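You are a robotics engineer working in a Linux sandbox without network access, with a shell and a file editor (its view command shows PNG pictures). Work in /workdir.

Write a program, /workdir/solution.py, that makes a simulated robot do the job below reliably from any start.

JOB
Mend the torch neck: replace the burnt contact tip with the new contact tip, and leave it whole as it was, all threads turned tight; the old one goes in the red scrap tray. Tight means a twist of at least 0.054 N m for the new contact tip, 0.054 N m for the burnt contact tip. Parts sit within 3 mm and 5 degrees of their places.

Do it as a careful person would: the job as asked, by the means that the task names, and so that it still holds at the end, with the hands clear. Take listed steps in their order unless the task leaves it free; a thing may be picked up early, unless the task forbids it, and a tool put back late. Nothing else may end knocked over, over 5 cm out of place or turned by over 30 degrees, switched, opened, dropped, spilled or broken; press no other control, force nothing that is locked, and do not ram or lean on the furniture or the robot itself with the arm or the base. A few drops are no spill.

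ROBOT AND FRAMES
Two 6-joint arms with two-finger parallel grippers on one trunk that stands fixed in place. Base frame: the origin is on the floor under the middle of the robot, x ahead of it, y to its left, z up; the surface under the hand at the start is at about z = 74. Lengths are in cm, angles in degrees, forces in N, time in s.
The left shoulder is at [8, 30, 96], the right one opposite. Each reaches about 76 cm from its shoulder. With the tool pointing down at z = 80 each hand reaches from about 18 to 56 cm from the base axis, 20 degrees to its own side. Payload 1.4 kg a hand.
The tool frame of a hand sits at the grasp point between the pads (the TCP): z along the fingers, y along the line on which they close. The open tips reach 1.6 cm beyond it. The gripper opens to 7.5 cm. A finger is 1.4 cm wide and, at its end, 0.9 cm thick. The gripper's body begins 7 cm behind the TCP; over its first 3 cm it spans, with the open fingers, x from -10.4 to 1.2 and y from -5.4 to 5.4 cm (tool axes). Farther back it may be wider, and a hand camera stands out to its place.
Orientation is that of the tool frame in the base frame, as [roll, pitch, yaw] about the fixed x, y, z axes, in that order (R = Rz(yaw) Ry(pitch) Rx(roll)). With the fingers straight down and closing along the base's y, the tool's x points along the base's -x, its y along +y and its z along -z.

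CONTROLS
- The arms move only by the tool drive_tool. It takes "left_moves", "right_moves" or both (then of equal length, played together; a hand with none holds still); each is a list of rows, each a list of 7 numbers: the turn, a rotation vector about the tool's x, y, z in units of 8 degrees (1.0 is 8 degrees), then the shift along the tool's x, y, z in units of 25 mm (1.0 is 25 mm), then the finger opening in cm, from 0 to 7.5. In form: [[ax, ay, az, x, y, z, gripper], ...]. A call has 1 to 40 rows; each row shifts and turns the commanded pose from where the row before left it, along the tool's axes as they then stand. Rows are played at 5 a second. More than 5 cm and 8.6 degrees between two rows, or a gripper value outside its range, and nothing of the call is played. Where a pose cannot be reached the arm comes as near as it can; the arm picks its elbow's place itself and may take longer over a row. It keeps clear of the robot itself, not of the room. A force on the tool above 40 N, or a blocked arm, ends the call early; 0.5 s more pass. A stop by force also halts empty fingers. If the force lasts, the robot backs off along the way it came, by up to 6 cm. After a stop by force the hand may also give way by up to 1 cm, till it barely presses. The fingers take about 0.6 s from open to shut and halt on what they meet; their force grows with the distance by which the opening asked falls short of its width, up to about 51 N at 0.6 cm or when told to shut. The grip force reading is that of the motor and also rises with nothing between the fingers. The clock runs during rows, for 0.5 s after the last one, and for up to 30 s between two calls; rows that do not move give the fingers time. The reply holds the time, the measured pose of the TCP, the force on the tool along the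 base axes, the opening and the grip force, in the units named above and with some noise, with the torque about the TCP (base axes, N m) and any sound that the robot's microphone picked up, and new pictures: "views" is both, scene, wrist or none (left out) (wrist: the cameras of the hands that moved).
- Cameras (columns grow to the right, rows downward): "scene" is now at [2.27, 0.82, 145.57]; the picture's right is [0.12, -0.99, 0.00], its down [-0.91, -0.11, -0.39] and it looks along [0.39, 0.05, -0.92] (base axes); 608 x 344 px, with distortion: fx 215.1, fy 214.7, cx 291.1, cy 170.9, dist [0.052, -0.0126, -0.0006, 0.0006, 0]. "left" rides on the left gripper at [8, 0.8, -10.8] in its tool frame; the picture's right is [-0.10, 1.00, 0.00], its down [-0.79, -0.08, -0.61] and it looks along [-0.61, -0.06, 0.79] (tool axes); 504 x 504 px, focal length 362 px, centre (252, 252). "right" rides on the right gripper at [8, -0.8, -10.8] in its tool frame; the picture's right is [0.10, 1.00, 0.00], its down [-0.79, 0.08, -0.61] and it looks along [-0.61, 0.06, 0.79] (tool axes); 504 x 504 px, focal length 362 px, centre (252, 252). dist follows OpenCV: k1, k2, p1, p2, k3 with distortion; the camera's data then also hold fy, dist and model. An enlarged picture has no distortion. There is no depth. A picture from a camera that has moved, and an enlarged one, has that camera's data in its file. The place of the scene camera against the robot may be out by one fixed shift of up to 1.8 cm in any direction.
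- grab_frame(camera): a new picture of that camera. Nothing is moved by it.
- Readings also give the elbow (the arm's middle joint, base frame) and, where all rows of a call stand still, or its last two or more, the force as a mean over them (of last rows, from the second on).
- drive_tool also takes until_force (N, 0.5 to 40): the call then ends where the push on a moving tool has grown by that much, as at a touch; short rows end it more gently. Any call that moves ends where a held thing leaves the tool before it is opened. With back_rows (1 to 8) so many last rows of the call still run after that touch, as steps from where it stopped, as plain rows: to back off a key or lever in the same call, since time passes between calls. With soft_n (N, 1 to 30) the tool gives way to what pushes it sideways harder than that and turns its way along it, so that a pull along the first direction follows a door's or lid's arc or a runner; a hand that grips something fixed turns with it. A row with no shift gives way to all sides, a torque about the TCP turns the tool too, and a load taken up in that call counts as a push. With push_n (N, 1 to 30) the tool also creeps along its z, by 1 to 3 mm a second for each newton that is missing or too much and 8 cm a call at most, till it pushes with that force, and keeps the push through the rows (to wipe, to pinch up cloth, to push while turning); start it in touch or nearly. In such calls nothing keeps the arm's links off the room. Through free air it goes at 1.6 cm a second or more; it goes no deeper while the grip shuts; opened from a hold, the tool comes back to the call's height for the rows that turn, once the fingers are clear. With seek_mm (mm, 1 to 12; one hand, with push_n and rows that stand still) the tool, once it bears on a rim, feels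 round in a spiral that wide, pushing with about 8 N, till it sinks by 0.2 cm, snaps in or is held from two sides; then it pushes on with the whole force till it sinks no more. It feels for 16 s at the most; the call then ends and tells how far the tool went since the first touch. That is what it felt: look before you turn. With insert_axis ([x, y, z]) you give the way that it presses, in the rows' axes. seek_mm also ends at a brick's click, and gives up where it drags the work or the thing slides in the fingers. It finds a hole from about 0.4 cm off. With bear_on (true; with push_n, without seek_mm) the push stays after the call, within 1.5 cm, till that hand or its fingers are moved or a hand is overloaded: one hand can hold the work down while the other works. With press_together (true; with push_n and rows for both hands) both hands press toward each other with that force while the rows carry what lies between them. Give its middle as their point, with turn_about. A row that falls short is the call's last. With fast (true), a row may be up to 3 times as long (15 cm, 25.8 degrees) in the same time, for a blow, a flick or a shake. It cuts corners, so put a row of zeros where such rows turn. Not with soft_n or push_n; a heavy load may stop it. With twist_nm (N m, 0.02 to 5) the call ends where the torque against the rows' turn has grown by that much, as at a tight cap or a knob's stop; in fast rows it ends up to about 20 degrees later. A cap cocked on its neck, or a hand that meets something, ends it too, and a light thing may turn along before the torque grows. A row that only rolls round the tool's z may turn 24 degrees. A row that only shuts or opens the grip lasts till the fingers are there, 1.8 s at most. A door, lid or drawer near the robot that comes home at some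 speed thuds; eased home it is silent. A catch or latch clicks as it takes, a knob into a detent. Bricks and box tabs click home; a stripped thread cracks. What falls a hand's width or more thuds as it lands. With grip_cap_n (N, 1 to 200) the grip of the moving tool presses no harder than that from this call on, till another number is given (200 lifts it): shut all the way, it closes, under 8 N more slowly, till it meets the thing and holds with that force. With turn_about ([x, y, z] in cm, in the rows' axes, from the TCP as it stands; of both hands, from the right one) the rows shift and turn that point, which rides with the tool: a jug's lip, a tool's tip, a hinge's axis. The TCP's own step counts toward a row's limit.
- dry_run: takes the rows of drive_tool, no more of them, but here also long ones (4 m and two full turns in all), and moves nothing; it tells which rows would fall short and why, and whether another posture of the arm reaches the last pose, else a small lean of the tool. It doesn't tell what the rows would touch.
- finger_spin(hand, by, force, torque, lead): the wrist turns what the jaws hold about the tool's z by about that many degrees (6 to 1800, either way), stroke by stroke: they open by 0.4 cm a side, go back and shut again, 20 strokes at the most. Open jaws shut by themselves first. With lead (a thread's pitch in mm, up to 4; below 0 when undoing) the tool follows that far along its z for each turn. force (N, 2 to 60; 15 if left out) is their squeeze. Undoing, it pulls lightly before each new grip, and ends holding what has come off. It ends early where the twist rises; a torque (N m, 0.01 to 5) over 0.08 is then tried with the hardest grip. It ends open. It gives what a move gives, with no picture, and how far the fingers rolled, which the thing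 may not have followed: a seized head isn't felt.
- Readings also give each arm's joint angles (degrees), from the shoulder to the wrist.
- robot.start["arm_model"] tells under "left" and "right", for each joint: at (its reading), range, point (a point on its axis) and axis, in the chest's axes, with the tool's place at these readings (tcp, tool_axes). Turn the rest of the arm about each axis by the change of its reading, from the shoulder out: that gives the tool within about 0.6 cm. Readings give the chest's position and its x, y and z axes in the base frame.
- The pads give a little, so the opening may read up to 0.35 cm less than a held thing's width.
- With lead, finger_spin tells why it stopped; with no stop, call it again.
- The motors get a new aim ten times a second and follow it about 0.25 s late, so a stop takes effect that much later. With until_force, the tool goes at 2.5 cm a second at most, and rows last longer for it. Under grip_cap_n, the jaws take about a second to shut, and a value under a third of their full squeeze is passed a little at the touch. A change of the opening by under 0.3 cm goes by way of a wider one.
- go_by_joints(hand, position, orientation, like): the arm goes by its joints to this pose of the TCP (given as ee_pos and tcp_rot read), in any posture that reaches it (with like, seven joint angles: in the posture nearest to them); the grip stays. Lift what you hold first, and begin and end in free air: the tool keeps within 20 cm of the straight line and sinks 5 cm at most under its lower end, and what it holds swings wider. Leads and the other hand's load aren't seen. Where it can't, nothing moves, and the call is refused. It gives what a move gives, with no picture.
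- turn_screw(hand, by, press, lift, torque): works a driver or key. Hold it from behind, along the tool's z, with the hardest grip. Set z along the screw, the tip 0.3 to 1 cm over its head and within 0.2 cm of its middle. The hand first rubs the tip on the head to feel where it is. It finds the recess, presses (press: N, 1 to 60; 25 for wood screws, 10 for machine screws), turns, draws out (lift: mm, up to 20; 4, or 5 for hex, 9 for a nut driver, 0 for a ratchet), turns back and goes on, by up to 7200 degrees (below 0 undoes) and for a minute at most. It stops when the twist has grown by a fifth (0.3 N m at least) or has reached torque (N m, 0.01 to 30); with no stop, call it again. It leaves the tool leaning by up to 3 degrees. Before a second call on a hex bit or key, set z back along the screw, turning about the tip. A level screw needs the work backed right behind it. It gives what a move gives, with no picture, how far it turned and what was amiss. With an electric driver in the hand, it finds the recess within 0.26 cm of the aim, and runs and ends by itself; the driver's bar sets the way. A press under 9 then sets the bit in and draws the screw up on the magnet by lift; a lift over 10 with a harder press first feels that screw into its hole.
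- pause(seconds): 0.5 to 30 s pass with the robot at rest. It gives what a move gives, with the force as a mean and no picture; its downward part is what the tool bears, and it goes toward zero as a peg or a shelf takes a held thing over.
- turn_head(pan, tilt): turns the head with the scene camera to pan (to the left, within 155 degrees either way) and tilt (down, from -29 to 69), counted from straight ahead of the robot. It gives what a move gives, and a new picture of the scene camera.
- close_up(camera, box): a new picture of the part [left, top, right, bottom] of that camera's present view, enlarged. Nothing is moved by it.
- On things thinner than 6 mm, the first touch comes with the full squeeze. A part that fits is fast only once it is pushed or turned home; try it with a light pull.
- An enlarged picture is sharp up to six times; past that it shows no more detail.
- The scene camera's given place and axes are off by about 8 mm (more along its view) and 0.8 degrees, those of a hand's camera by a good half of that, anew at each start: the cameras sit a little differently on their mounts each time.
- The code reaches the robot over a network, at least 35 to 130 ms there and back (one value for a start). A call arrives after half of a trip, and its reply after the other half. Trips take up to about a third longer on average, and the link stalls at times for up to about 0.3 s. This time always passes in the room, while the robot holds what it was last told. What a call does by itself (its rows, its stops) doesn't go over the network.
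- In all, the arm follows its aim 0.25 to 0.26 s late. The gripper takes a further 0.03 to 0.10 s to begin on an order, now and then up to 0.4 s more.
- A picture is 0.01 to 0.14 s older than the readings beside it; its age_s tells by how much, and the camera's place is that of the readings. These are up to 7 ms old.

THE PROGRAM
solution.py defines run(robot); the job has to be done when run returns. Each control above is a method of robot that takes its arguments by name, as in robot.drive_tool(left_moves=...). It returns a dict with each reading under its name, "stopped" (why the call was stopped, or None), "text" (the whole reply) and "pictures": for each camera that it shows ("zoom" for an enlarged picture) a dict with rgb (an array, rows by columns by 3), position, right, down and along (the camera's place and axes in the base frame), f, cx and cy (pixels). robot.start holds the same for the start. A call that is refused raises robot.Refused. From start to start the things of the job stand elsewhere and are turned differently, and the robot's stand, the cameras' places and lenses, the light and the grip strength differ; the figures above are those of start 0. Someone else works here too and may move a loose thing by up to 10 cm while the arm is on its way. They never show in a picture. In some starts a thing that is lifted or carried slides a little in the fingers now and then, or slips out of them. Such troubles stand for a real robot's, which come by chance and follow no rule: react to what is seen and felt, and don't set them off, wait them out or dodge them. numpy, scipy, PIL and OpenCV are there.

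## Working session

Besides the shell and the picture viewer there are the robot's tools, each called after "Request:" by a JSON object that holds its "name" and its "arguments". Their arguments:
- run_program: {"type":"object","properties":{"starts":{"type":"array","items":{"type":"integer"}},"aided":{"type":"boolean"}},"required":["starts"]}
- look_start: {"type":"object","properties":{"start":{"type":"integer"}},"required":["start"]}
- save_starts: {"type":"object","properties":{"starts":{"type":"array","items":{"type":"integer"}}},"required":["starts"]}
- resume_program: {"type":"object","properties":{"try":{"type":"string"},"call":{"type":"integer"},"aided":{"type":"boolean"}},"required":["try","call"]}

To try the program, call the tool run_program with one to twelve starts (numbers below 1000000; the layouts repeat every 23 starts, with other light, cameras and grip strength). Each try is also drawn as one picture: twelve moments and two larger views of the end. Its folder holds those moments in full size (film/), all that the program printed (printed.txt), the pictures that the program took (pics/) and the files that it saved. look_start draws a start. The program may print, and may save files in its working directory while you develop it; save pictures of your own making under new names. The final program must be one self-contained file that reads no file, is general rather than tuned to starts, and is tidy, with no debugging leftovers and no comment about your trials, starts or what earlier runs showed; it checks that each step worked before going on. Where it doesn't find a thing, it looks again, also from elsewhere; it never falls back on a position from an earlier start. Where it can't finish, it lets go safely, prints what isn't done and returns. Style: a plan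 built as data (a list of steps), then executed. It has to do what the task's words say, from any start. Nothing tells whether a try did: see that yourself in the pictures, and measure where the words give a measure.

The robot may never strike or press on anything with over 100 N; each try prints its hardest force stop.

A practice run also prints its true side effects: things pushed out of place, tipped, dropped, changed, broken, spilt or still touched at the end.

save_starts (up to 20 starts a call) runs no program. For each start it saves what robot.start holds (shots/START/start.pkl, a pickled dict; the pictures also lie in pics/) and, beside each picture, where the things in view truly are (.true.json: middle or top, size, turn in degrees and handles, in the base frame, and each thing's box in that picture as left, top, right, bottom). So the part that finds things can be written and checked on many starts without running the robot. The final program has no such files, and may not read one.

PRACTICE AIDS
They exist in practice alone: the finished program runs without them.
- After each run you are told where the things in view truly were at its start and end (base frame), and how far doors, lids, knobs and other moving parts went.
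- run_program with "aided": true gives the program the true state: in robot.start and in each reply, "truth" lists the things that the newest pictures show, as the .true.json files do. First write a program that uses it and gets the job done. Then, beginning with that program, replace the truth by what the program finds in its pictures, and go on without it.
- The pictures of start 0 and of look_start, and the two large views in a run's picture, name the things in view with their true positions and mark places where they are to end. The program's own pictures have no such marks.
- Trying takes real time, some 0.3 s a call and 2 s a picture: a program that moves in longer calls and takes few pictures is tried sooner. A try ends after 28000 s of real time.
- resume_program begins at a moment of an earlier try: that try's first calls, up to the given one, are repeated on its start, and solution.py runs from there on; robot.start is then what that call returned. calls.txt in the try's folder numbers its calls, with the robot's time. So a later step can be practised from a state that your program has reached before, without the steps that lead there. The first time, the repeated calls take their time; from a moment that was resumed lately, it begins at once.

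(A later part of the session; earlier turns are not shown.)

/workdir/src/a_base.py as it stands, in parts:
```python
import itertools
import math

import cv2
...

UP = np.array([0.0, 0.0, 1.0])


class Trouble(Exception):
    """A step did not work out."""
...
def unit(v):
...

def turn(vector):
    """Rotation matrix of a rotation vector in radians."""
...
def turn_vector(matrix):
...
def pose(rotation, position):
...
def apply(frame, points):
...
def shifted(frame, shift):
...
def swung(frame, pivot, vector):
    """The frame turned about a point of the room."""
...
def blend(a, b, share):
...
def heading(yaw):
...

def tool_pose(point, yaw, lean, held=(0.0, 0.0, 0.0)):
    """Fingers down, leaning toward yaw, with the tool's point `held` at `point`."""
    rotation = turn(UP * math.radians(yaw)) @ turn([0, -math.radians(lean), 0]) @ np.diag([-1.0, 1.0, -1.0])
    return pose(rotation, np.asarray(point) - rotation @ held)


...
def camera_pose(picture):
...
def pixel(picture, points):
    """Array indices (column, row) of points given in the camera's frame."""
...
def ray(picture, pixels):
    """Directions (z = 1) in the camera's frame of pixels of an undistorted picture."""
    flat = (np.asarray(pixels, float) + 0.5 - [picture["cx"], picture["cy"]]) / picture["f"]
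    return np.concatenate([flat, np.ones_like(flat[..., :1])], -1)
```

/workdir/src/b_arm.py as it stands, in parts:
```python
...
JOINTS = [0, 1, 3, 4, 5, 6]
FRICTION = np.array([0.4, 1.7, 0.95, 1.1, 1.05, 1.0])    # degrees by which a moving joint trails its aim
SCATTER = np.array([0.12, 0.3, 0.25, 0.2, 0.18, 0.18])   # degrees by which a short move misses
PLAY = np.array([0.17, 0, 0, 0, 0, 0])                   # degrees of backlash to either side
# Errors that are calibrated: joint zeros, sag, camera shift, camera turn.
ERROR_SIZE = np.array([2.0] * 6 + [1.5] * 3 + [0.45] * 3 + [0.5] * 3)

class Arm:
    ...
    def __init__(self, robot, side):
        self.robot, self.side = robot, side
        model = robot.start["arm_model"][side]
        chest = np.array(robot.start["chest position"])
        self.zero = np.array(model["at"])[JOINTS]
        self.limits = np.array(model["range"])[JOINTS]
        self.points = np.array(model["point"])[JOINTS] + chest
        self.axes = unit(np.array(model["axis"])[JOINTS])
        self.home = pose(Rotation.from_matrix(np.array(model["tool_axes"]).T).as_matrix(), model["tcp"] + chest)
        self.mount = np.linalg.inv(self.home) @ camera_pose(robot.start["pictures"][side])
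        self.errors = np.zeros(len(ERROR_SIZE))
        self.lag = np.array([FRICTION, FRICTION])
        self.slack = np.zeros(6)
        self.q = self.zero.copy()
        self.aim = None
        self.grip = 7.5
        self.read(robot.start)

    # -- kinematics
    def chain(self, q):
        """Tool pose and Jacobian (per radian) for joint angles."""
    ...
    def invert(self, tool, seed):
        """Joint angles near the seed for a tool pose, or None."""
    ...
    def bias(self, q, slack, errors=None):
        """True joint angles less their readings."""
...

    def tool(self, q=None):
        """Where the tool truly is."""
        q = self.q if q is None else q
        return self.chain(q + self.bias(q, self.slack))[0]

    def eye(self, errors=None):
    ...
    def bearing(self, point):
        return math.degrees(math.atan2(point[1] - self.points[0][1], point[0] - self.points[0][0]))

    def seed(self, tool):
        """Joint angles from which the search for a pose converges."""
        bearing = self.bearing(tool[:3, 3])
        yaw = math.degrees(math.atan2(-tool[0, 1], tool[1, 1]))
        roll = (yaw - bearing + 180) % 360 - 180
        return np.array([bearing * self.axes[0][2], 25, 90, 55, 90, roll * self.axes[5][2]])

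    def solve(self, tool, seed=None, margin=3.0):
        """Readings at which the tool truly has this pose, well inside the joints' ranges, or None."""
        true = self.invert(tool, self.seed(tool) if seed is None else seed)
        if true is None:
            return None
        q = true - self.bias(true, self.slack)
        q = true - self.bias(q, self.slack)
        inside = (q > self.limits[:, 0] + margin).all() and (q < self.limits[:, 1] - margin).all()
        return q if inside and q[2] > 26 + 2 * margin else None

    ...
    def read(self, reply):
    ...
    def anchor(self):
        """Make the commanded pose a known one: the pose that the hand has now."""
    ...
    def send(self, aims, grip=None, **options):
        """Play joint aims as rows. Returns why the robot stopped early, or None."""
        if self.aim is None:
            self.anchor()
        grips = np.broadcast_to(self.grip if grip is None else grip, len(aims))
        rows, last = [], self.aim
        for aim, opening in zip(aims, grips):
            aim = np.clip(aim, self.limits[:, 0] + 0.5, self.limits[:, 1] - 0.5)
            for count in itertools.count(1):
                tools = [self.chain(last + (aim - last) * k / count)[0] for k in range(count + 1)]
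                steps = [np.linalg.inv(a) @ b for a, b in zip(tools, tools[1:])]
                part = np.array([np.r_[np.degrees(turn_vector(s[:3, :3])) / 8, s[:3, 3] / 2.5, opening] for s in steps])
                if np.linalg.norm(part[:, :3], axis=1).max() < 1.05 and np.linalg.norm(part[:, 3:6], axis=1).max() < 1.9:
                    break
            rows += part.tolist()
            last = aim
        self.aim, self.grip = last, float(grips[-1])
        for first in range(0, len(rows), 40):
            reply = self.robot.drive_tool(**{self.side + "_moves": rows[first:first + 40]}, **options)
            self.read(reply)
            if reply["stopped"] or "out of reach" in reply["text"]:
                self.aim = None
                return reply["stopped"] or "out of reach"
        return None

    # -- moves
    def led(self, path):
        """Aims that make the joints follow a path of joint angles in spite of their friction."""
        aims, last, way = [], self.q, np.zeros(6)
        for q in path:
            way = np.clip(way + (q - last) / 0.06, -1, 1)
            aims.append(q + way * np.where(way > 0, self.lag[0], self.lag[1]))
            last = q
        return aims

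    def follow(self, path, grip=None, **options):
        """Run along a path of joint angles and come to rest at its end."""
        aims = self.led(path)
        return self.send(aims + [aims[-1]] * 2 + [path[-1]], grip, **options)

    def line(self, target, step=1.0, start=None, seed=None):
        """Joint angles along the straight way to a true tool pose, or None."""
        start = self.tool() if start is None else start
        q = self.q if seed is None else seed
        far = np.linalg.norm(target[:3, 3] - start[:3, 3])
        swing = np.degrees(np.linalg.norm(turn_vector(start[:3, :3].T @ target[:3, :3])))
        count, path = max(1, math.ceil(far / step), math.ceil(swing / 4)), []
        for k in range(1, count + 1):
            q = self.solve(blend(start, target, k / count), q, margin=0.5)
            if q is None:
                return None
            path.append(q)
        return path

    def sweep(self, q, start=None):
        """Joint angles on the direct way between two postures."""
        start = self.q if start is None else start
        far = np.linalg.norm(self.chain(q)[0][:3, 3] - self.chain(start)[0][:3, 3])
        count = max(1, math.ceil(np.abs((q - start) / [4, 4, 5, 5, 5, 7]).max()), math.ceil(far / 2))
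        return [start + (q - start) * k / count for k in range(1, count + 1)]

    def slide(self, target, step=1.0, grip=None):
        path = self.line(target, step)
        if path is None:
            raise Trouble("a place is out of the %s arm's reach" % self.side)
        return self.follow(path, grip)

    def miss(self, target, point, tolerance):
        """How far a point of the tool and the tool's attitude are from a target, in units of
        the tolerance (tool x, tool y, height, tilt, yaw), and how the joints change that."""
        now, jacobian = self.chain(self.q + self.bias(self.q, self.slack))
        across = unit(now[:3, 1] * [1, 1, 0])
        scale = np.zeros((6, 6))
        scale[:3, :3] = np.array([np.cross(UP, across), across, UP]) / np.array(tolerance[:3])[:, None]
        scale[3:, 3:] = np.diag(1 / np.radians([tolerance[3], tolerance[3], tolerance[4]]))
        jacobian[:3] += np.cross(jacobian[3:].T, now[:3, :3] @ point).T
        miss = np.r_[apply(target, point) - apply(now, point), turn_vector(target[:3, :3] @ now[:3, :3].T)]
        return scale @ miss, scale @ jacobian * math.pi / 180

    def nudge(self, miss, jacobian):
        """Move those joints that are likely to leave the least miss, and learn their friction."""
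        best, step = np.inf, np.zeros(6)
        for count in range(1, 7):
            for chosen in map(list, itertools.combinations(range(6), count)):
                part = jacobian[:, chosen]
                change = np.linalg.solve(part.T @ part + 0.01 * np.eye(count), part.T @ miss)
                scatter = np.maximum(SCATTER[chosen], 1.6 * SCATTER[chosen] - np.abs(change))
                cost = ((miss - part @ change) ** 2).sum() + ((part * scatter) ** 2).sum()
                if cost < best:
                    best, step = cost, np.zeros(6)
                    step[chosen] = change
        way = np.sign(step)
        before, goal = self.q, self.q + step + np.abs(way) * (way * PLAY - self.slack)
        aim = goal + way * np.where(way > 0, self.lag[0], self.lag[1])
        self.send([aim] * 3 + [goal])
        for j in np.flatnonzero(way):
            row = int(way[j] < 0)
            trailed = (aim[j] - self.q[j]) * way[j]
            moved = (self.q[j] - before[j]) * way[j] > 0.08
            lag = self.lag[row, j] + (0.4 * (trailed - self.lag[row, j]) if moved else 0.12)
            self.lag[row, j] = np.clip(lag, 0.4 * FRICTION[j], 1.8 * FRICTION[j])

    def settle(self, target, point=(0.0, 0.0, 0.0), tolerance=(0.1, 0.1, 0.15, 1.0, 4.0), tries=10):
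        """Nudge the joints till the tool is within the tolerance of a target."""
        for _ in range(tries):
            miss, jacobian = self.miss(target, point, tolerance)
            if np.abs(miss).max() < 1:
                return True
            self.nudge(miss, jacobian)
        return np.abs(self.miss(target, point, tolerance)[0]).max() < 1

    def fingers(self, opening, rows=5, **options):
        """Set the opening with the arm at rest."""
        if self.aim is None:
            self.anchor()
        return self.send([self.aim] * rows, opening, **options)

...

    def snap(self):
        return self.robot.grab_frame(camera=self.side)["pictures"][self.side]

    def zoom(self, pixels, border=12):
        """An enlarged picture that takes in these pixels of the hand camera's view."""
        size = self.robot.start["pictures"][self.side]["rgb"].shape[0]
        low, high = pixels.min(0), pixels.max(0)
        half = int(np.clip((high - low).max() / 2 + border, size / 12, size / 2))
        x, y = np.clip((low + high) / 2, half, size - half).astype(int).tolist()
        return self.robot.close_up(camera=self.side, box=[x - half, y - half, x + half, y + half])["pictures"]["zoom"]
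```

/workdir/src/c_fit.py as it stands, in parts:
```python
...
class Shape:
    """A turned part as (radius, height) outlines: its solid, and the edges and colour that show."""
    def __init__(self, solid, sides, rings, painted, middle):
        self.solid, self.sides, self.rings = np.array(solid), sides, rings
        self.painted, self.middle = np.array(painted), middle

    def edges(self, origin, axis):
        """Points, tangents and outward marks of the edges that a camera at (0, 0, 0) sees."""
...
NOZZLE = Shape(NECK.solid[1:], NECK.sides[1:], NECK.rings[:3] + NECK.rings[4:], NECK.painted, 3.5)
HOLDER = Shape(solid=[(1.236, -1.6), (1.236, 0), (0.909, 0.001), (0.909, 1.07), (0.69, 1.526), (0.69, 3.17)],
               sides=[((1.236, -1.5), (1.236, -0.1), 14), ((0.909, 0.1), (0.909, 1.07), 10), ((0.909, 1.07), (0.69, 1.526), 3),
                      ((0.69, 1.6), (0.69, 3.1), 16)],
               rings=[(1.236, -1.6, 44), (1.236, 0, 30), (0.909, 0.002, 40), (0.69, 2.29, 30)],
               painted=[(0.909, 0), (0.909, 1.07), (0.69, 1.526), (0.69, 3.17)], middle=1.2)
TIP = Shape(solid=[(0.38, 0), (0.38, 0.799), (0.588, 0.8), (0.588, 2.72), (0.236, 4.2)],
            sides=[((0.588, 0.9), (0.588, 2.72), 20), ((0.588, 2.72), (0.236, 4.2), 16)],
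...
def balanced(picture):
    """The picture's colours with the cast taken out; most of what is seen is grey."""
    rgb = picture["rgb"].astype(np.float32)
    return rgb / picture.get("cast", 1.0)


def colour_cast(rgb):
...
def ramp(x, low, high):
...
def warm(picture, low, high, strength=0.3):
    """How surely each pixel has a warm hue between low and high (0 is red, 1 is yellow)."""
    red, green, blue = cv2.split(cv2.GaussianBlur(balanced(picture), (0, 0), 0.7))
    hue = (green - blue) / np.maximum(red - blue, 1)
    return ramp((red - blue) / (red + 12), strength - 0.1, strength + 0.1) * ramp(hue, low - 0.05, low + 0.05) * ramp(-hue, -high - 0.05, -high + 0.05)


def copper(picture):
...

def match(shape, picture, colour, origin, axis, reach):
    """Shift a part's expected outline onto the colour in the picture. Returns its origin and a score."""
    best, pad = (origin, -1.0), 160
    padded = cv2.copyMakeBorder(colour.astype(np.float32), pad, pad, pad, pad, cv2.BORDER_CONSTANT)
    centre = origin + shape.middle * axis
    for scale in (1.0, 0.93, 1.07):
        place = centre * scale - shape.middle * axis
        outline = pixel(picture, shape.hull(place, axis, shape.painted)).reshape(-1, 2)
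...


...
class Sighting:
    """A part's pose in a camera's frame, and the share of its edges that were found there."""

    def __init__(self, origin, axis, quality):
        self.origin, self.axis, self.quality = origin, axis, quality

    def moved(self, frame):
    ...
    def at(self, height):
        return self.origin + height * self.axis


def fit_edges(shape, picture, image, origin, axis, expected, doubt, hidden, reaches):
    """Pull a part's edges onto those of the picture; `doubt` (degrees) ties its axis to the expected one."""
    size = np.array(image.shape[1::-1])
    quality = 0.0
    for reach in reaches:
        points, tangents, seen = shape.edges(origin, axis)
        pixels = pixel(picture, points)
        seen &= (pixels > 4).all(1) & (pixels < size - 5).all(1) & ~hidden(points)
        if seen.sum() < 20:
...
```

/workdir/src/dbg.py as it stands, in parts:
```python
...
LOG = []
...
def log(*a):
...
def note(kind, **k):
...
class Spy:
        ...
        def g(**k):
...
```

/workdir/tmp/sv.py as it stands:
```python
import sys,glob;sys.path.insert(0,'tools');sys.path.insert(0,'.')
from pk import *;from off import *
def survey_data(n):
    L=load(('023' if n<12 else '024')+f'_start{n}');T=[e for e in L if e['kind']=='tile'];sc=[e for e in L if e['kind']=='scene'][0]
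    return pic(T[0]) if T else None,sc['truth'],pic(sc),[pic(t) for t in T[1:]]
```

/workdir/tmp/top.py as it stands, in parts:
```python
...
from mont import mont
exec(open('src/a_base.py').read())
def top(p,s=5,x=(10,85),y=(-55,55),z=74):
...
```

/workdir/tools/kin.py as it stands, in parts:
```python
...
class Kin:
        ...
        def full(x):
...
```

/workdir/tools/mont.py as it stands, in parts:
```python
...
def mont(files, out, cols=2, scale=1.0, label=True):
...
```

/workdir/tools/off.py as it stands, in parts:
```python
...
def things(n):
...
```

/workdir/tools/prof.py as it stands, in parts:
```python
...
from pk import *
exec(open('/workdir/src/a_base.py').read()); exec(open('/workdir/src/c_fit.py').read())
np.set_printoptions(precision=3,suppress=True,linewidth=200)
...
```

View /workdir/tmp/m.png

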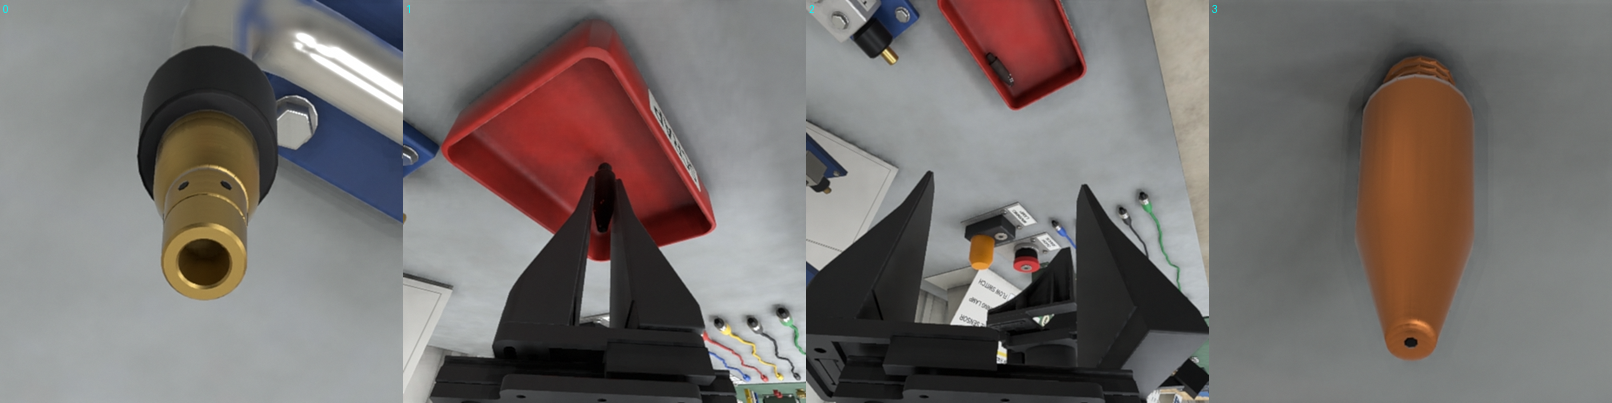

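```bash
cd /workdir && python3 - <<'E'
s=open('src/a_base.py').read()
s=s.replace('''import itertools
import math
''','''import functools
import itertools
import math
''')
s=s.replace('''UP = np.array([0.0, 0.0, 1.0])
''','''UP = np.array([0.0, 0.0, 1.0])
TABLE = 74.0
''')
s=s.replace('''def tool_pose(''','''def yaw_of(vector):
    return math.degrees(math.atan2(vector[1], vector[0]))


def wrapped(degrees):
    return (degrees + 180) % 360 - 180


def flat_pose(point, yaw):
    """A frame that lies on the bench."""
    return pose(turn(UP * math.radians(yaw)), [point[0], point[1], TABLE])


def backed(tool, distance):
    return shifted(tool, -distance * tool[:3, 2])


def tool_pose(''')
s=s.replace('''    return np.concatenate([flat, np.ones_like(flat[..., :1])], -1)
''','''    return np.concatenate([flat, np.ones_like(flat[..., :1])], -1)


def ground(picture, pixels, level):
    """Where the rays of pixels meet a level plane."""
    camera = picture["camera"]
    rays = ray(picture, pixels) @ camera[:3, :3].T
    return camera[:3, 3] + rays * (level - camera[2, 3]) / np.minimum(rays[..., 2:], -1e-3)
''')
open('src/a_base.py','w').write(s)

s=open('src/b_arm.py').read()
s=s.replace('''FRICTION = np.array([0.4, 1.7, 0.95, 1.1, 1.05, 1.0]) ''','''FRICTION = np.array([0.4, 1.7, 1.05, 1.1, 1.05, 0.8]) ''')
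s=s.replace('''# Errors that are calibrated: joint zeros, sag, camera shift, camera turn.
ERROR_SIZE = np.array([2.0] * 6 + [1.5] * 3 + [0.45] * 3 + [0.5] * 3)''','''# Errors that are calibrated: joint zeros, sag, camera shift, camera turn, shift of the whole arm.
ERROR_SIZE = np.array([2.0] * 6 + [1.5] * 3 + [0.45] * 3 + [0.5] * 3 + [2.0, 2.0, 0.1])''')
s=s.replace('''    def tool(self, q=None):
        """Where the tool truly is."""
        q = self.q if q is None else q
        return self.chain(q + self.bias(q, self.slack))[0]
''','''    def tool(self, q=None, slack=None, errors=None):
        """Where the tool truly is."""
        q, slack = self.q if q is None else q, self.slack if slack is None else slack
        errors = self.errors if errors is None else errors
        return shifted(self.chain(q + self.bias(q, slack, errors))[0], errors[15:])
''')
s=s.replace('''        return math.degrees(math.atan2(point[1] - self.points[0][1], point[0] - self.points[0][0]))
''','''        return yaw_of(point - self.errors[15:] - self.points[0])

    def reach(self, point):
        return np.linalg.norm((point - self.points[0])[:2])
''')
s=s.replace('''        yaw = math.degrees(math.atan2(-tool[0, 1], tool[1, 1]))
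        roll = (yaw - bearing + 180) % 360 - 180
''','''        roll = wrapped(yaw_of(tool[:3, 1]) - 90 - bearing)
''')
s=s.replace('''        true = self.invert(tool, self.seed(tool) if seed is None else seed)
''','''        true = self.invert(shifted(tool, -self.errors[15:]), self.seed(tool) if seed is None else seed)
''')
s=s.replace('''"""Play joint aims as rows. Returns why the robot stopped early, or None."""''','''"""Play joint aims as rows."""''')
s=s.replace('''            reply = self.robot.drive_tool(**{self.side + "_moves": rows[first:first + 40]}, **options)
            self.read(reply)
            if reply["stopped"] or "out of reach" in reply["text"]:
                self.aim = None
                return reply["stopped"] or "out of reach"
        return None
''','''            self.drive(rows[first:first + 40], **options)

    def drive(self, rows, **options):
        reply = self.robot.drive_tool(**{self.side + "_moves": rows}, **options)
        self.read(reply)
        if reply["stopped"] or "out of reach" in reply["text"]:
            self.aim = None
            raise Trouble("the %s arm stopped: %s" % (self.side, reply["stopped"] or "out of reach"))
''')
s=s.replace('''        aims, last, way = [], self.q, np.zeros(6)
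        for q in path:
            way = np.clip(way + (q - last) / 0.06, -1, 1)
''','''        aims, last, way = [], self.q, np.zeros(6)
        moving = np.ptp([last] + path, axis=0) > 0.7 * SCATTER
        for q in path:
            way = np.clip(way + (q - last) / 0.06, -1, 1) * moving
''')
s=s.replace('''        return self.send(aims + [aims[-1]] * 2 + [path[-1]], grip, **options)
''','''        self.send(aims + [aims[-1]] * 2 + [path[-1]], grip, **options)
''')
a=s.index('    def line(');b=s.index('    def sweep(')
s=s[:a]+'''    def trace(self, tools):
        """Joint angles along a row of true tool poses."""
        path = [self.q]
        for tool in tools:
            path.append(self.solve(tool, path[-1], margin=0.5))
            if path[-1] is None:
                raise Trouble("a place is out of the %s arm's reach" % self.side)
        return path[1:]

    def line(self, target, step=1.0):
        """Joint angles along the straight way to a true tool pose."""
        start = self.tool()
        far = np.linalg.norm(target[:3, 3] - start[:3, 3])
        swing = np.degrees(np.linalg.norm(turn_vector(start[:3, :3].T @ target[:3, :3])))
        count = max(1, math.ceil(far / step), math.ceil(swing / 4))
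        return self.trace(blend(start, target, k / count) for k in range(1, count + 1))

    def arc(self, start, pivot, degrees, rise=0.0):
        """Joint angles for a turn about an upright axis."""
        count = max(1, math.ceil(abs(degrees) / 5))
        shares = np.arange(1, count + 1) / count
        return self.trace(shifted(swung(start, pivot, UP * math.radians(degrees * s)), UP * rise * s) for s in shares)

'''+s[b:]
a=s.index('    def slide(');b=s.index('    def miss(')
s=s[:a]+'''    def slide(self, target, step=1.0, grip=None):
        self.follow(self.line(target, step), grip)

'''+s[b:]
s=s.replace('''        now, jacobian = self.chain(self.q + self.bias(self.q, self.slack))
''','''        now, jacobian = self.tool(), self.chain(self.q)[1]
''')
s=s.replace('''        """Move those joints that are likely to leave the least miss, and learn their friction."""
        best, step = np.inf, np.zeros(6)
''','''        """Move those joints that are likely to leave the least miss, and learn their friction.
        Returns whether any move promised a gain."""
        best, step = 0.8 * (miss ** 2).sum(), np.zeros(6)
''')
s=s.replace('''        way = np.sign(step)
        before''','''        if not step.any():
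            return False
        way = np.sign(step)
        before''')
s=s.replace('''1.8 * FRICTION[j])

''','''1.8 * FRICTION[j])
        return True

''')
a=s.index('    def settle(');b=s.index('    def fingers(')
s=s[:a]+'''    def settle(self, target, point, tolerance, tries=6):
        """Nudge the joints till the tool is within the tolerance of a target. Returns the miss that is left."""
        self.anchor()
        miss, jacobian = self.miss(target, point, tolerance)
        for _ in range(tries):
            if np.abs(miss).max() < 1 or not self.nudge(miss, jacobian):
                break
            miss, jacobian = self.miss(target, point, tolerance)
        note("settle", miss=miss * np.array(tolerance)[[0, 1, 2, 3, 3, 4]], tries=_)
        return np.abs(miss).max()

'''+s[b:]
s=s.replace('''        return self.send([self.aim] * rows, opening, **options)''','''        self.send([self.aim] * rows, opening, **options)''')
s=s.replace("def fingers(self, opening, rows=5,","def fingers(self, opening, rows=4,")
a=s.index('    def snap(')
s=s[:a]+'''    def snap(self):
        picture = self.robot.grab_frame(camera=self.side)["pictures"][self.side]
        self.cast = colour_cast(picture["rgb"])
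        return dict(picture, camera=self.camera(), cast=self.cast)

    def zoom(self, points, border=12, most=6):
        """An enlarged picture that takes in these points, given in the hand camera's frame."""
        view = self.robot.start["pictures"][self.side]
        size, pixels = len(view["rgb"]), pixel(view, np.reshape(points, (-1, 3)))
        low, high = pixels.min(0), pixels.max(0)
        half = int(np.clip((high - low).max() / 2 + border, size / 2 / most, size / 2))
        x, y = np.clip((low + high) / 2, half, size - half).astype(int).tolist()
        reply = self.robot.close_up(camera=self.side, box=[x - half, y - half, x + half, y + half])
        return dict(reply["pictures"]["zoom"], camera=self.camera(), cast=self.cast)
'''
s=s.replace('''        self.grip = 7.5
''','''        self.grip = 7.5
        self.cast = 1.0
''')
open('src/b_arm.py','w').write(s)

s=open('src/c_fit.py').read()
s=s.replace('''(0.69, 1.526), (0.69, 3.17)],
               sides''','''(0.69, 1.526), (0.69, 3.136), (0.648, 3.195)],
               sides''')
s=s.replace('''(0.909, 0.002, 40), (0.69, 2.29, 30)],''','''(0.909, 0.002, 40), (0.69, 2.29, 30)],''')
s=s.replace('''TIP = Shape(''','''MOUTH = Shape(HOLDER.solid, HOLDER.sides, HOLDER.rings + [(0.45, 3.196, 30), (0.69, 3.136, 36)], HOLDER.painted, 1.6)
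TIP = Shape(''')
s=s.replace('''    rgb = picture["rgb"].astype(np.float32)
    return rgb / picture.get("cast", 1.0)
''','''    return cv2.GaussianBlur(picture["rgb"].astype(np.float32) / picture["cast"], (0, 0), 0.7)
''')
s=s.replace('''cv2.split(cv2.GaussianBlur(balanced(picture), (0, 0), 0.7))''','''cv2.split(balanced(picture))''')
s=s.replace('''def match(shape''','''def tray_red(picture):
    return warm(picture, -0.2, 0.15, 0.45)


def plate_blue(picture):
    red, _, blue = cv2.split(balanced(picture))
    return ramp((blue - red) / (blue + 12), 0.2, 0.36)


def sooty(picture):
    brightness = balanced(picture).max(2)
    return ramp(-brightness / np.percentile(brightness, 70), -0.62, -0.48) * (1 - tray_red(picture)) * (1 - plate_blue(picture))


def blobs(colour, gap=1):
    """The pixels (column, row) of each patch of a colour; patches less than `gap` apart count as one."""
    mask = (colour > 0.5).astype(np.uint8)
    labels = cv2.connectedComponents(cv2.dilate(mask, np.ones((gap, gap), np.uint8)))[1] * mask
    sizes = np.bincount(labels.ravel())
    return [np.argwhere(labels == k)[:, ::-1] for k in range(1, len(sizes)) if sizes[k] > 25]


def match(shape''')
open('src/c_fit.py','w').write(s)
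E
cat > src/d_eye.py <<'E'


def spot(shape, picture, colour):
    """Poses in the room, standing or lying on the bench, in which a part would explain a patch of its colour.
    For each patch a list of them, the likeliest first; the quality is the overlap with the patch."""
    to_camera, patches = np.linalg.inv(picture["camera"]), []
    for blob in blobs(colour):
        middle, guesses = blob.mean(0), []
        for axis in [UP] + [heading(yaw) for yaw in range(0, 360, 15)]:
            level = TABLE + (shape.middle if axis[2] else shape.radius)
            guess = Sighting(ground(picture, middle, level) - shape.middle * axis, axis)
            seen = guess.moved(to_camera)
            span = shape.length * picture["f"] / max(seen.at(shape.middle)[2], 8)
            if np.ptp(blob, axis=0).max() > 1.4 * span or len(blob) < 0.05 * span ** 2:
                continue
            size = int(3 * span)
            mask = shape.mask(picture, seen.origin, seen.axis, (size, size), size / 2 - middle)
            if not mask.any():
                continue
            centre = np.argwhere(mask).mean(0)[::-1]
            columns, rows = np.clip(np.rint(blob - middle + centre), 0, size - 1).astype(int).T
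            shared = mask[rows, columns].sum()
            origin = ground(picture, middle - centre + size / 2, level) - shape.middle * axis
            guesses.append(Sighting(origin, axis, shared / (len(blob) + mask.sum() - shared) + 0.1 * axis[2]))
        if guesses:
            patches.append(sorted(guesses, key=lambda guess: -guess.quality))
    return patches


# ---------------------------------------------------------------- the bench

NECK_HEIGHT = 10.4     # of the nozzle's foot over the bench; the heights below are counted from that foot
MOUTH_HEIGHT = 3.2     # where the holder's threaded bore opens
SEAT_HEIGHT = 2.4      # the foot of a tip that is screwed home
TRAY_SIZE = np.array([6.5, 4.5, 2.8])
TRAY_FLOOR = 0.4
# Boxes (two corners, rounding) in a frame that has its origin under the neck and its x toward the clamp.
FIXTURE = [((2.3, -3.8, 0), (13.7, 3.8, 1.2), 0), ((6, -1.6, 0), (16, 1.6, 6), 0),
           ((0, -0.8, 2.8), (7, 0.8, 5.2), 0.7), ((-0.8, -0.8, 4), (0.8, 0.8, 9), 0.7),
           ((-1.25, -1.25, 8), (1.25, 1.25, 11.6), 1.1), ((-0.7, -0.7, 10), (0.7, 0.7, 13.7), 0.6),
           ((-18, -1.6, 0), (-10, 1.6, 0.8), 0), ((-16, -1.6, 0), (-12, 1.6, 1.4), 0)]
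TRAY_WALLS = [((-6.5, -4.5, 0), (6.5, -3.9, 2.8), 0), ((-6.5, 3.9, 0), (6.5, 4.5, 2.8), 0),
              ((-6.5, -4.5, 0), (-5.9, 4.5, 2.8), 0), ((5.9, -4.5, 0), (6.5, 4.5, 2.8), 0)]
# The leaflet, in a frame at the lower edge of its large blue drawing: x up its slope, z out of its face.
LEAFLET = [((-3, -12.5, -6), (30, 30, 0), 0)]
LEAFLET_SLOPE = 54
# The top view of the bench: its corner (x, y), the size of a cell, and the number of cells.
MAP_CORNER, MAP_CELL, MAP_CELLS = np.array([10.0, -48.0]), 0.25, (300, 384)


class Part:
    """A loose part. `place` is its pose in the room, or None while it is in the hand or lost."""

    def __init__(self, name, shape, colour, grip):
        self.name, self.shape, self.colour, self.grip = name, shape, colour, grip
        self.place = None


def top_view(picture, image, level):
    """An image laid onto a level plane, as a map of the bench; 0 where the picture does not reach."""
    cells = np.moveaxis(np.indices(MAP_CELLS), 0, -1) * MAP_CELL + MAP_CORNER
    points = apply(np.linalg.inv(picture["camera"]), np.dstack([cells, np.full(MAP_CELLS, level)]))
    points[..., 2] = np.maximum(points[..., 2], 0.1)
    at = np.clip(pixel(picture, points), -9, 9999).astype(np.float32)
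    return cv2.remap(image.astype(np.float32), at[..., 0], at[..., 1], cv2.INTER_LINEAR)


def rectangle(picture, blob, level):
    """Middle, length, width and yaw of the rectangle round a patch that lies at this level."""
    centre, (a, b), yaw = cv2.minAreaRect(ground(picture, blob, level)[:, :2].astype(np.float32))
    return np.r_[centre, level], max(a, b), min(a, b), yaw + (90 if b > a else 0)


class Bench:
    """What is known of the things on the bench, and how far points are from them."""

    def __init__(self):
        self.neck = self.fixture = self.tray = self.leaflet = None
        self.nozzle = Part("nozzle", NOZZLE, copper, 2.4)
        self.burnt = Part("burnt tip", TIP, sooty, 2.35)
        self.new = Part("new tip", TIP, copper, 2.35)
        self.parts = [self.nozzle, self.burnt, self.new]

    def on_neck(self, part):
        if part.place is None or part.place.origin[2] < self.neck[2] - 1.5:
            return False
        return np.linalg.norm((part.place.origin - self.neck)[:2]) < 0.8

    def in_tray(self, point):
        return self.tray is not None and (np.abs(apply(np.linalg.inv(self.tray), point)[:2]) < TRAY_SIZE[:2]).all()

    def distances(self, points, skip=None):
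        """How far each point is from the nearest thing; the bench top itself is left out."""
        solids = [(self.fixture, FIXTURE), (self.tray, TRAY_WALLS), (self.leaflet, LEAFLET)]
        for part in self.parts:
            if part.place is not None and part is not skip:
                r = part.shape.radius
                solids.append((part.place.frame(), [((-r, -r, -0.2), (r, r, part.shape.length + 0.1), 0.8 * r)]))
        nearest = np.full(len(points), np.inf)
        for frame, boxes in solids:
            if frame is not None:
                local = (points - frame[:3, 3]) @ frame[:3, :3]
                for low, high, rounding in boxes:
                    out = np.maximum(low - local, local - high) + rounding
                    far = np.sqrt((np.maximum(out, 0) ** 2).sum(1)) + np.minimum(out.max(1), 0) - rounding
                    nearest = np.minimum(nearest, far)
        return nearest

    # -- finding things in a picture

    def find_neck(self, picture):
        """The neck is where a copper nozzle stands over the end of a blue plate."""
        best, colour, to_camera = 0.35, copper(picture), np.linalg.inv(picture["camera"])
        for blob in blobs(plate_blue(picture), 15):
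            centre, length, width, yaw = rectangle(picture, blob, TABLE + 0.8)
            for way in (yaw, yaw + 180) if 9.5 < length < 12.5 and 2.8 < width < 8.7 else ():
                foot = centre - 8 * heading(way) + (NECK_HEIGHT - 0.8) * UP
                guess = Sighting(foot, UP).moved(to_camera)
                origin, score = match(NOZZLE, picture, colour, guess.origin, guess.axis, 3.0)
                score -= 0.1 * abs(width - 7.3)
                if score > best:
                    middle = pixel(picture, origin + NOZZLE.middle * guess.axis)
                    best, self.neck = score, ground(picture, middle, foot[2] + NOZZLE.middle) - NOZZLE.middle * UP
                    self.fixture = flat_pose(self.neck, way)
        note("neck", neck=self.neck, score=best)
        return self.neck is not None

    def find_leaflet(self, picture):
        """The leaflet shows by the nearest of the long blue strips in its drawings."""
        strips = [rectangle(picture, blob, TABLE + 2.3) for blob in blobs(plate_blue(picture))]
        strips = [s for s in strips if 11.5 < s[1] < 15.5 and 2.2 < s[2] < 5.5 and self.distances(s[0][None], None)[0] != 0
                  and np.linalg.norm(apply(np.linalg.inv(self.fixture), s[0]) - [8, 0, 0]) > 7]
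        if strips:
            centre, _, width, yaw = min(strips, key=lambda strip: np.linalg.norm(strip[0][:2]))
            yaw += 90 if heading(yaw + 90) @ centre > 0 else -90
            slope = turn(UP * math.radians(yaw)) @ turn([0, -math.radians(LEAFLET_SLOPE), 0])
            self.leaflet = pose(slope, centre - width / 2 * heading(yaw))

    def find_tray(self, picture):
        """Lay the tray's outline over the red in the picture; what is dark may hide a part of it."""
        red = tray_red(picture)
        evidence = top_view(picture, red - (1 - red) * (1 - sooty(picture)), TABLE + 1.5)
        evidence = cv2.GaussianBlur(evidence, (0, 0), 0.7 / MAP_CELL)
        cells = (np.moveaxis(np.indices((65, 65)), 0, -1) - 32) * MAP_CELL
        best, tray = 0.4, None
        for yaw in range(0, 180, 5):
            inside = (np.abs(cells @ flat_pose(UP, yaw)[:2, :2]) < TRAY_SIZE[:2]).all(2).astype(np.float32)
            score = cv2.filter2D(evidence, -1, inside / inside.sum(), borderType=cv2.BORDER_CONSTANT)
            at = np.unravel_index(np.argmax(score), score.shape)
            if score[at] > best:
                best, tray = score[at], flat_pose(MAP_CORNER + np.array(at) * MAP_CELL, yaw)
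        note("tray", tray=tray if tray is None else np.r_[tray[:2, 3], yaw_of(tray[:3, 0])], score=best)
        self.tray = self.tray if tray is None else tray
        return tray is not None

    def candidates(self, part, picture, colour=None):
        """The patches of a picture that may be this part, loose on the bench; the likeliest first."""
        patches = []
        for guesses in spot(part.shape, picture, part.colour(picture) if colour is None else colour):
            middle = guesses[0].at(part.shape.middle)
            if self.leaflet is not None:
                x, y, z = apply(np.linalg.inv(self.leaflet), middle)
                if z < 0.3 and LEAFLET[0][0][1] < y < LEAFLET[0][1][1]:
                    continue
            if guesses[0].quality > 0.4 and np.linalg.norm(middle - self.neck) < 40:
                patches.append(guesses)
        return sorted(patches, key=lambda guesses: -guesses[0].quality)

    def bare(self, picture):
        """A map of how far each place of the bench is from the nearest edge or thing."""
        rgb = cv2.GaussianBlur(balanced(picture), (0, 0), 0.8)
        grey = rgb.mean(2)
        slope = np.hypot(*np.gradient(np.log(grey + 10)))
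        plain = (slope < 0.025) & (np.ptp(rgb, axis=2) < 0.2 * grey) & (grey > 0.55 * np.median(grey))
        plain = (top_view(picture, plain, TABLE) > 0.5).astype(np.uint8)
        return cv2.distanceTransform(plain, cv2.DIST_L2, 5) * MAP_CELL
E
python3 - <<'E'
s=open('/workdir/src/d_eye.py').read()
s=s.replace(" and self.distances(s[0][None], None)[0] != 0\n","\n")
open('/workdir/src/d_eye.py','w').write(s)
s=open('/workdir/src/c_fit.py').read()
s=s.replace('''        self.painted, self.middle = np.array(painted), middle
''','''        self.painted, self.middle = np.array(painted), middle
        self.radius, self.length = self.solid.max(0)
''')
s=s.replace('''    def __init__(self, origin, axis, quality):''','''    def __init__(self, origin, axis, quality=0.0):''')
s=s.replace('''        return self.origin + height * self.axis
''','''        return self.origin + height * self.axis

    def frame(self):
        """A frame with its z along the axis and its y as near as can be to the outer frame's y."""
        x = np.cross([0, 1, 0], self.axis)
        x = unit(x if np.linalg.norm(x) > 0.1 else np.cross(UP, self.axis))
        return pose(np.c_[x, np.cross(self.axis, x), self.axis], self.origin)

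    def standing(self):
        return self.axis[2] > 0.7
''')
open('/workdir/src/c_fit.py','w').write(s)
E
cat > tools/build.sh <<'E'
#!/bin/bash
# build.sh file... : dev build with debug hooks
cd /workdir; cat src/a_base.py src/dbg.py src/b_arm.py src/c_fit.py src/d_eye.py $(ls src/e_hand.py src/f_job.py 2>/dev/null) "$@" > solution.py; python3 -m py_compile solution.py
E
tools/build.sh; cat > tmp/sv2.py <<'E'
import sys;sys.path.insert(0,'/workdir/tmp')
from sv import *
from solution import *
import time
ims=[]
for n in range(23):
    p,tr,sc,_=survey_data(n)
    if p is None: continue
    t0=time.time()
    p['cast']=colour_cast(p['rgb']);p['camera']=camera_pose(p);T=things(n)
    B=Bench();B.find_neck(p);B.find_leaflet(p);B.find_tray(p)
    N=np.array(T['gas nozzle']['centre']);off=(B.neck-N)*[1,1,0]
    L=T['leaflet'];foot=np.r_[L['centre'][:2],74]-9.65*heading(L['yaw']+90)
    tr=T['red scrap tray'];c=B.candidates(B.new,p);tip=np.array(T['new contact tip']['centre'])-2.1*UP
    print(n,'neck %.2f %.0f'%(LOG[-2]['score'],yaw_of(B.fixture[:3,0])-T['gas nozzle']['yaw']-180),'leaf',None if B.leaflet is None else (apply(np.linalg.inv(B.leaflet),foot+off).round(1),round(wrapped(yaw_of(B.leaflet[:3,0])-L['yaw']-90))),
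      'tray %.2f'%LOG[-1]['score'],(B.tray[:2,3]-off[:2]-tr['centre'][:2]).round(1),round((yaw_of(B.tray[:3,0])-tr['yaw']+90)%180-90),
      'tip',[((g[0].origin-off-tip)[:2].round(1),round(g[0].quality,2),int(g[0].axis[2])) for g in c],'noz',[(g[0].origin[:2].round(),round(g[0].quality,2)) for g in B.candidates(B.nozzle,p)],round(time.time()-t0,1))
    if n in(1,4,10,12,16,22):ims.append(cv2.cvtColor((np.clip(B.bare(p),0,8)[::-1,::-1]*30).astype(np.uint8),cv2.COLOR_GRAY2RGB))
mont(ims,'tmp/m.png',3,1.3)
E
python3 tmp/sv2.py 2>&1 | sed 's/array//g;s/np.float64//g'
```

```text
0 neck 0.85 -0 leaf (([-2.8,  9.2, -0.1]), 1) tray 0.83 [0.5 0.1] 0 tip [] noz [(([ 53., -11.]), (0.85))] 1.0
1 neck 0.85 0 leaf (([-2.7,  8.8, -0.2]), 1) tray 0.80 [0.3 0.1] 0 tip [(([0.2, 0.1]), (0.83), 1)] noz [(([51., -4.]), (0.89))] 1.1
2 neck 0.81 -0 leaf (([-3. ,  9.3,  0.3]), 1) tray 0.87 [-0.4  0.3] 0 tip [(([ 0. , -0.4]), (0.83), 1)] noz [(([51., 10.]), (0.87))] 0.9
4 neck 0.87 0 leaf (([-2.3, 10.4, -0.7]), 3) tray 0.83 [ 1.  -0.2] 7 tip [(([ 0.4, -0.1]), (0.74), 1)] noz [(([56., -1.]), (0.93))] 1.1
6 neck 0.85 0 leaf None tray 0.86 [-0.2  0.1] 0 tip [(([ 0.4, -0.5]), (0.83), 1)] noz [(([ 53., -15.]), (0.87))] 0.9
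7 neck 0.78 -0 leaf (([-2.7,  8.8, -0.2]), -1) tray 0.83 [0.7 0. ] 0 tip [] noz [(([50., -3.]), (0.72))] 1.1
8 neck 0.84 0 leaf (([-2.7,  8.8, -0.2]), 0) tray 0.85 [0.3 0.3] 0 tip [(([0.2, 0.2]), (0.81), 1)] noz [(([45.,  4.]), (0.85))] 1.0
9 neck 0.85 -0 leaf (([-2.9,  8.9,  0.1]), 1) tray 0.83 [ 0.  -0.1] 0 tip [(([ 0.2, -0.1]), (0.82), 1)] noz [(([54., -5.]), (0.88))] 1.1
10 neck 0.84 0 leaf (([-3. ,  8.6,  0.1]), 1) tray 0.80 [ 0.3 -0.1] 0 tip [(([ 0.2, -0.2]), (0.81), 1)] noz [(([ 50., -13.]), (0.93))] 1.1
11 neck 0.82 -0 leaf (([-2.7,  8.6, -0.2]), 2) tray 0.84 [0.1 0.5] 0 tip [(([-0.2, -0.1]), (0.8), 1)] noz [(([41.,  7.]), (0.85))] 1.5
12 neck 0.83 1 leaf (([-2.8, 10.3, -0.1]), 2) tray 0.84 [ 0.3 -0.3] 4 tip [(([ 0.2, -0.1]), (0.74), 1)] noz [(([49., -3.]), (0.89))] 1.3
13 neck 0.84 0 leaf (([-2.8,  8.5, -0. ]), 1) tray 0.80 [ 0.4 -0.2] 0 tip [(([0.4, 0. ]), (0.76), 1)] noz [(([ 46., -10.]), (0.91))] 1.0
14 neck 0.82 0 leaf (([-2.3,  9.1, -0.8]), 2) tray 0.88 [0.  0.4] -6 tip [(([-0. ,  0.2]), (0.8), 1)] noz [(([45.,  4.]), (0.88))] 0.9
15 neck 0.83 0 leaf (([-2.4,  9.3, -0.7]), 2) tray 0.79 [ 0.4 -0.7] 0 tip [(([ 0.2, -0.3]), (0.81), 1)] noz [(([ 49., -17.]), (0.93))] 1.0
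16 neck 0.83 1 leaf None tray 0.75 [ 0.1 -0.9] 0 tip [(([ 0.2, -0.3]), (0.74), 1), (([ 22.7, -20.2]), (0.57), 1)] noz [(([ 40., -17.]), (0.9)), (([ 57., -39.]), (0.66))] 1.0
17 neck 0.83 0 leaf (([-2.1,  9.8, -1. ]), 3) tray 0.86 [0.3 0.3] 0 tip [(([-0.1, -0.1]), (0.77), 1)] noz [(([44.,  5.]), (0.86))] 0.9
18 neck 0.83 0 leaf (([-2.2,  9. , -0.9]), 7) tray 0.82 [ 0.3 -0.1] 0 tip [(([ 0.3, -0.1]), (0.85), 1)] noz [(([49.,  3.]), (0.89))] 1.0
19 neck 0.81 0 leaf (([-2.6,  8.7, -0.4]), 1) tray 0.86 [0.3 0.1] 0 tip [(([0. , 0.1]), (0.74), 1)] noz [(([43., 10.]), (0.89))] 1.0
20 neck 0.86 1 leaf (([-2.7,  8.3, -0.3]), 2) tray 0.84 [-0.1 -0. ] 0 tip [(([ 0.8, -0.2]), (0.83), 1)] noz [(([ 55., -16.]), (0.89))] 1.0
21 neck 0.85 -0 leaf (([-2.9,  8.1,  0.1]), 0) tray 0.81 [ 0.6 -0.1] 0 tip [(([ 0.1, -0.1]), (0.8), 1)] noz [(([ 48., -14.]), (0.9))] 0.9
22 neck 0.84 -0 leaf (([-2.1,  8.7, -1.1]), 4) tray 0.54 [ 0.5 -0.3] 5 tip [(([0.6, 0.1]), (0.74), 1)] noz [(([45., -4.]), (0.89))] 1.3
```

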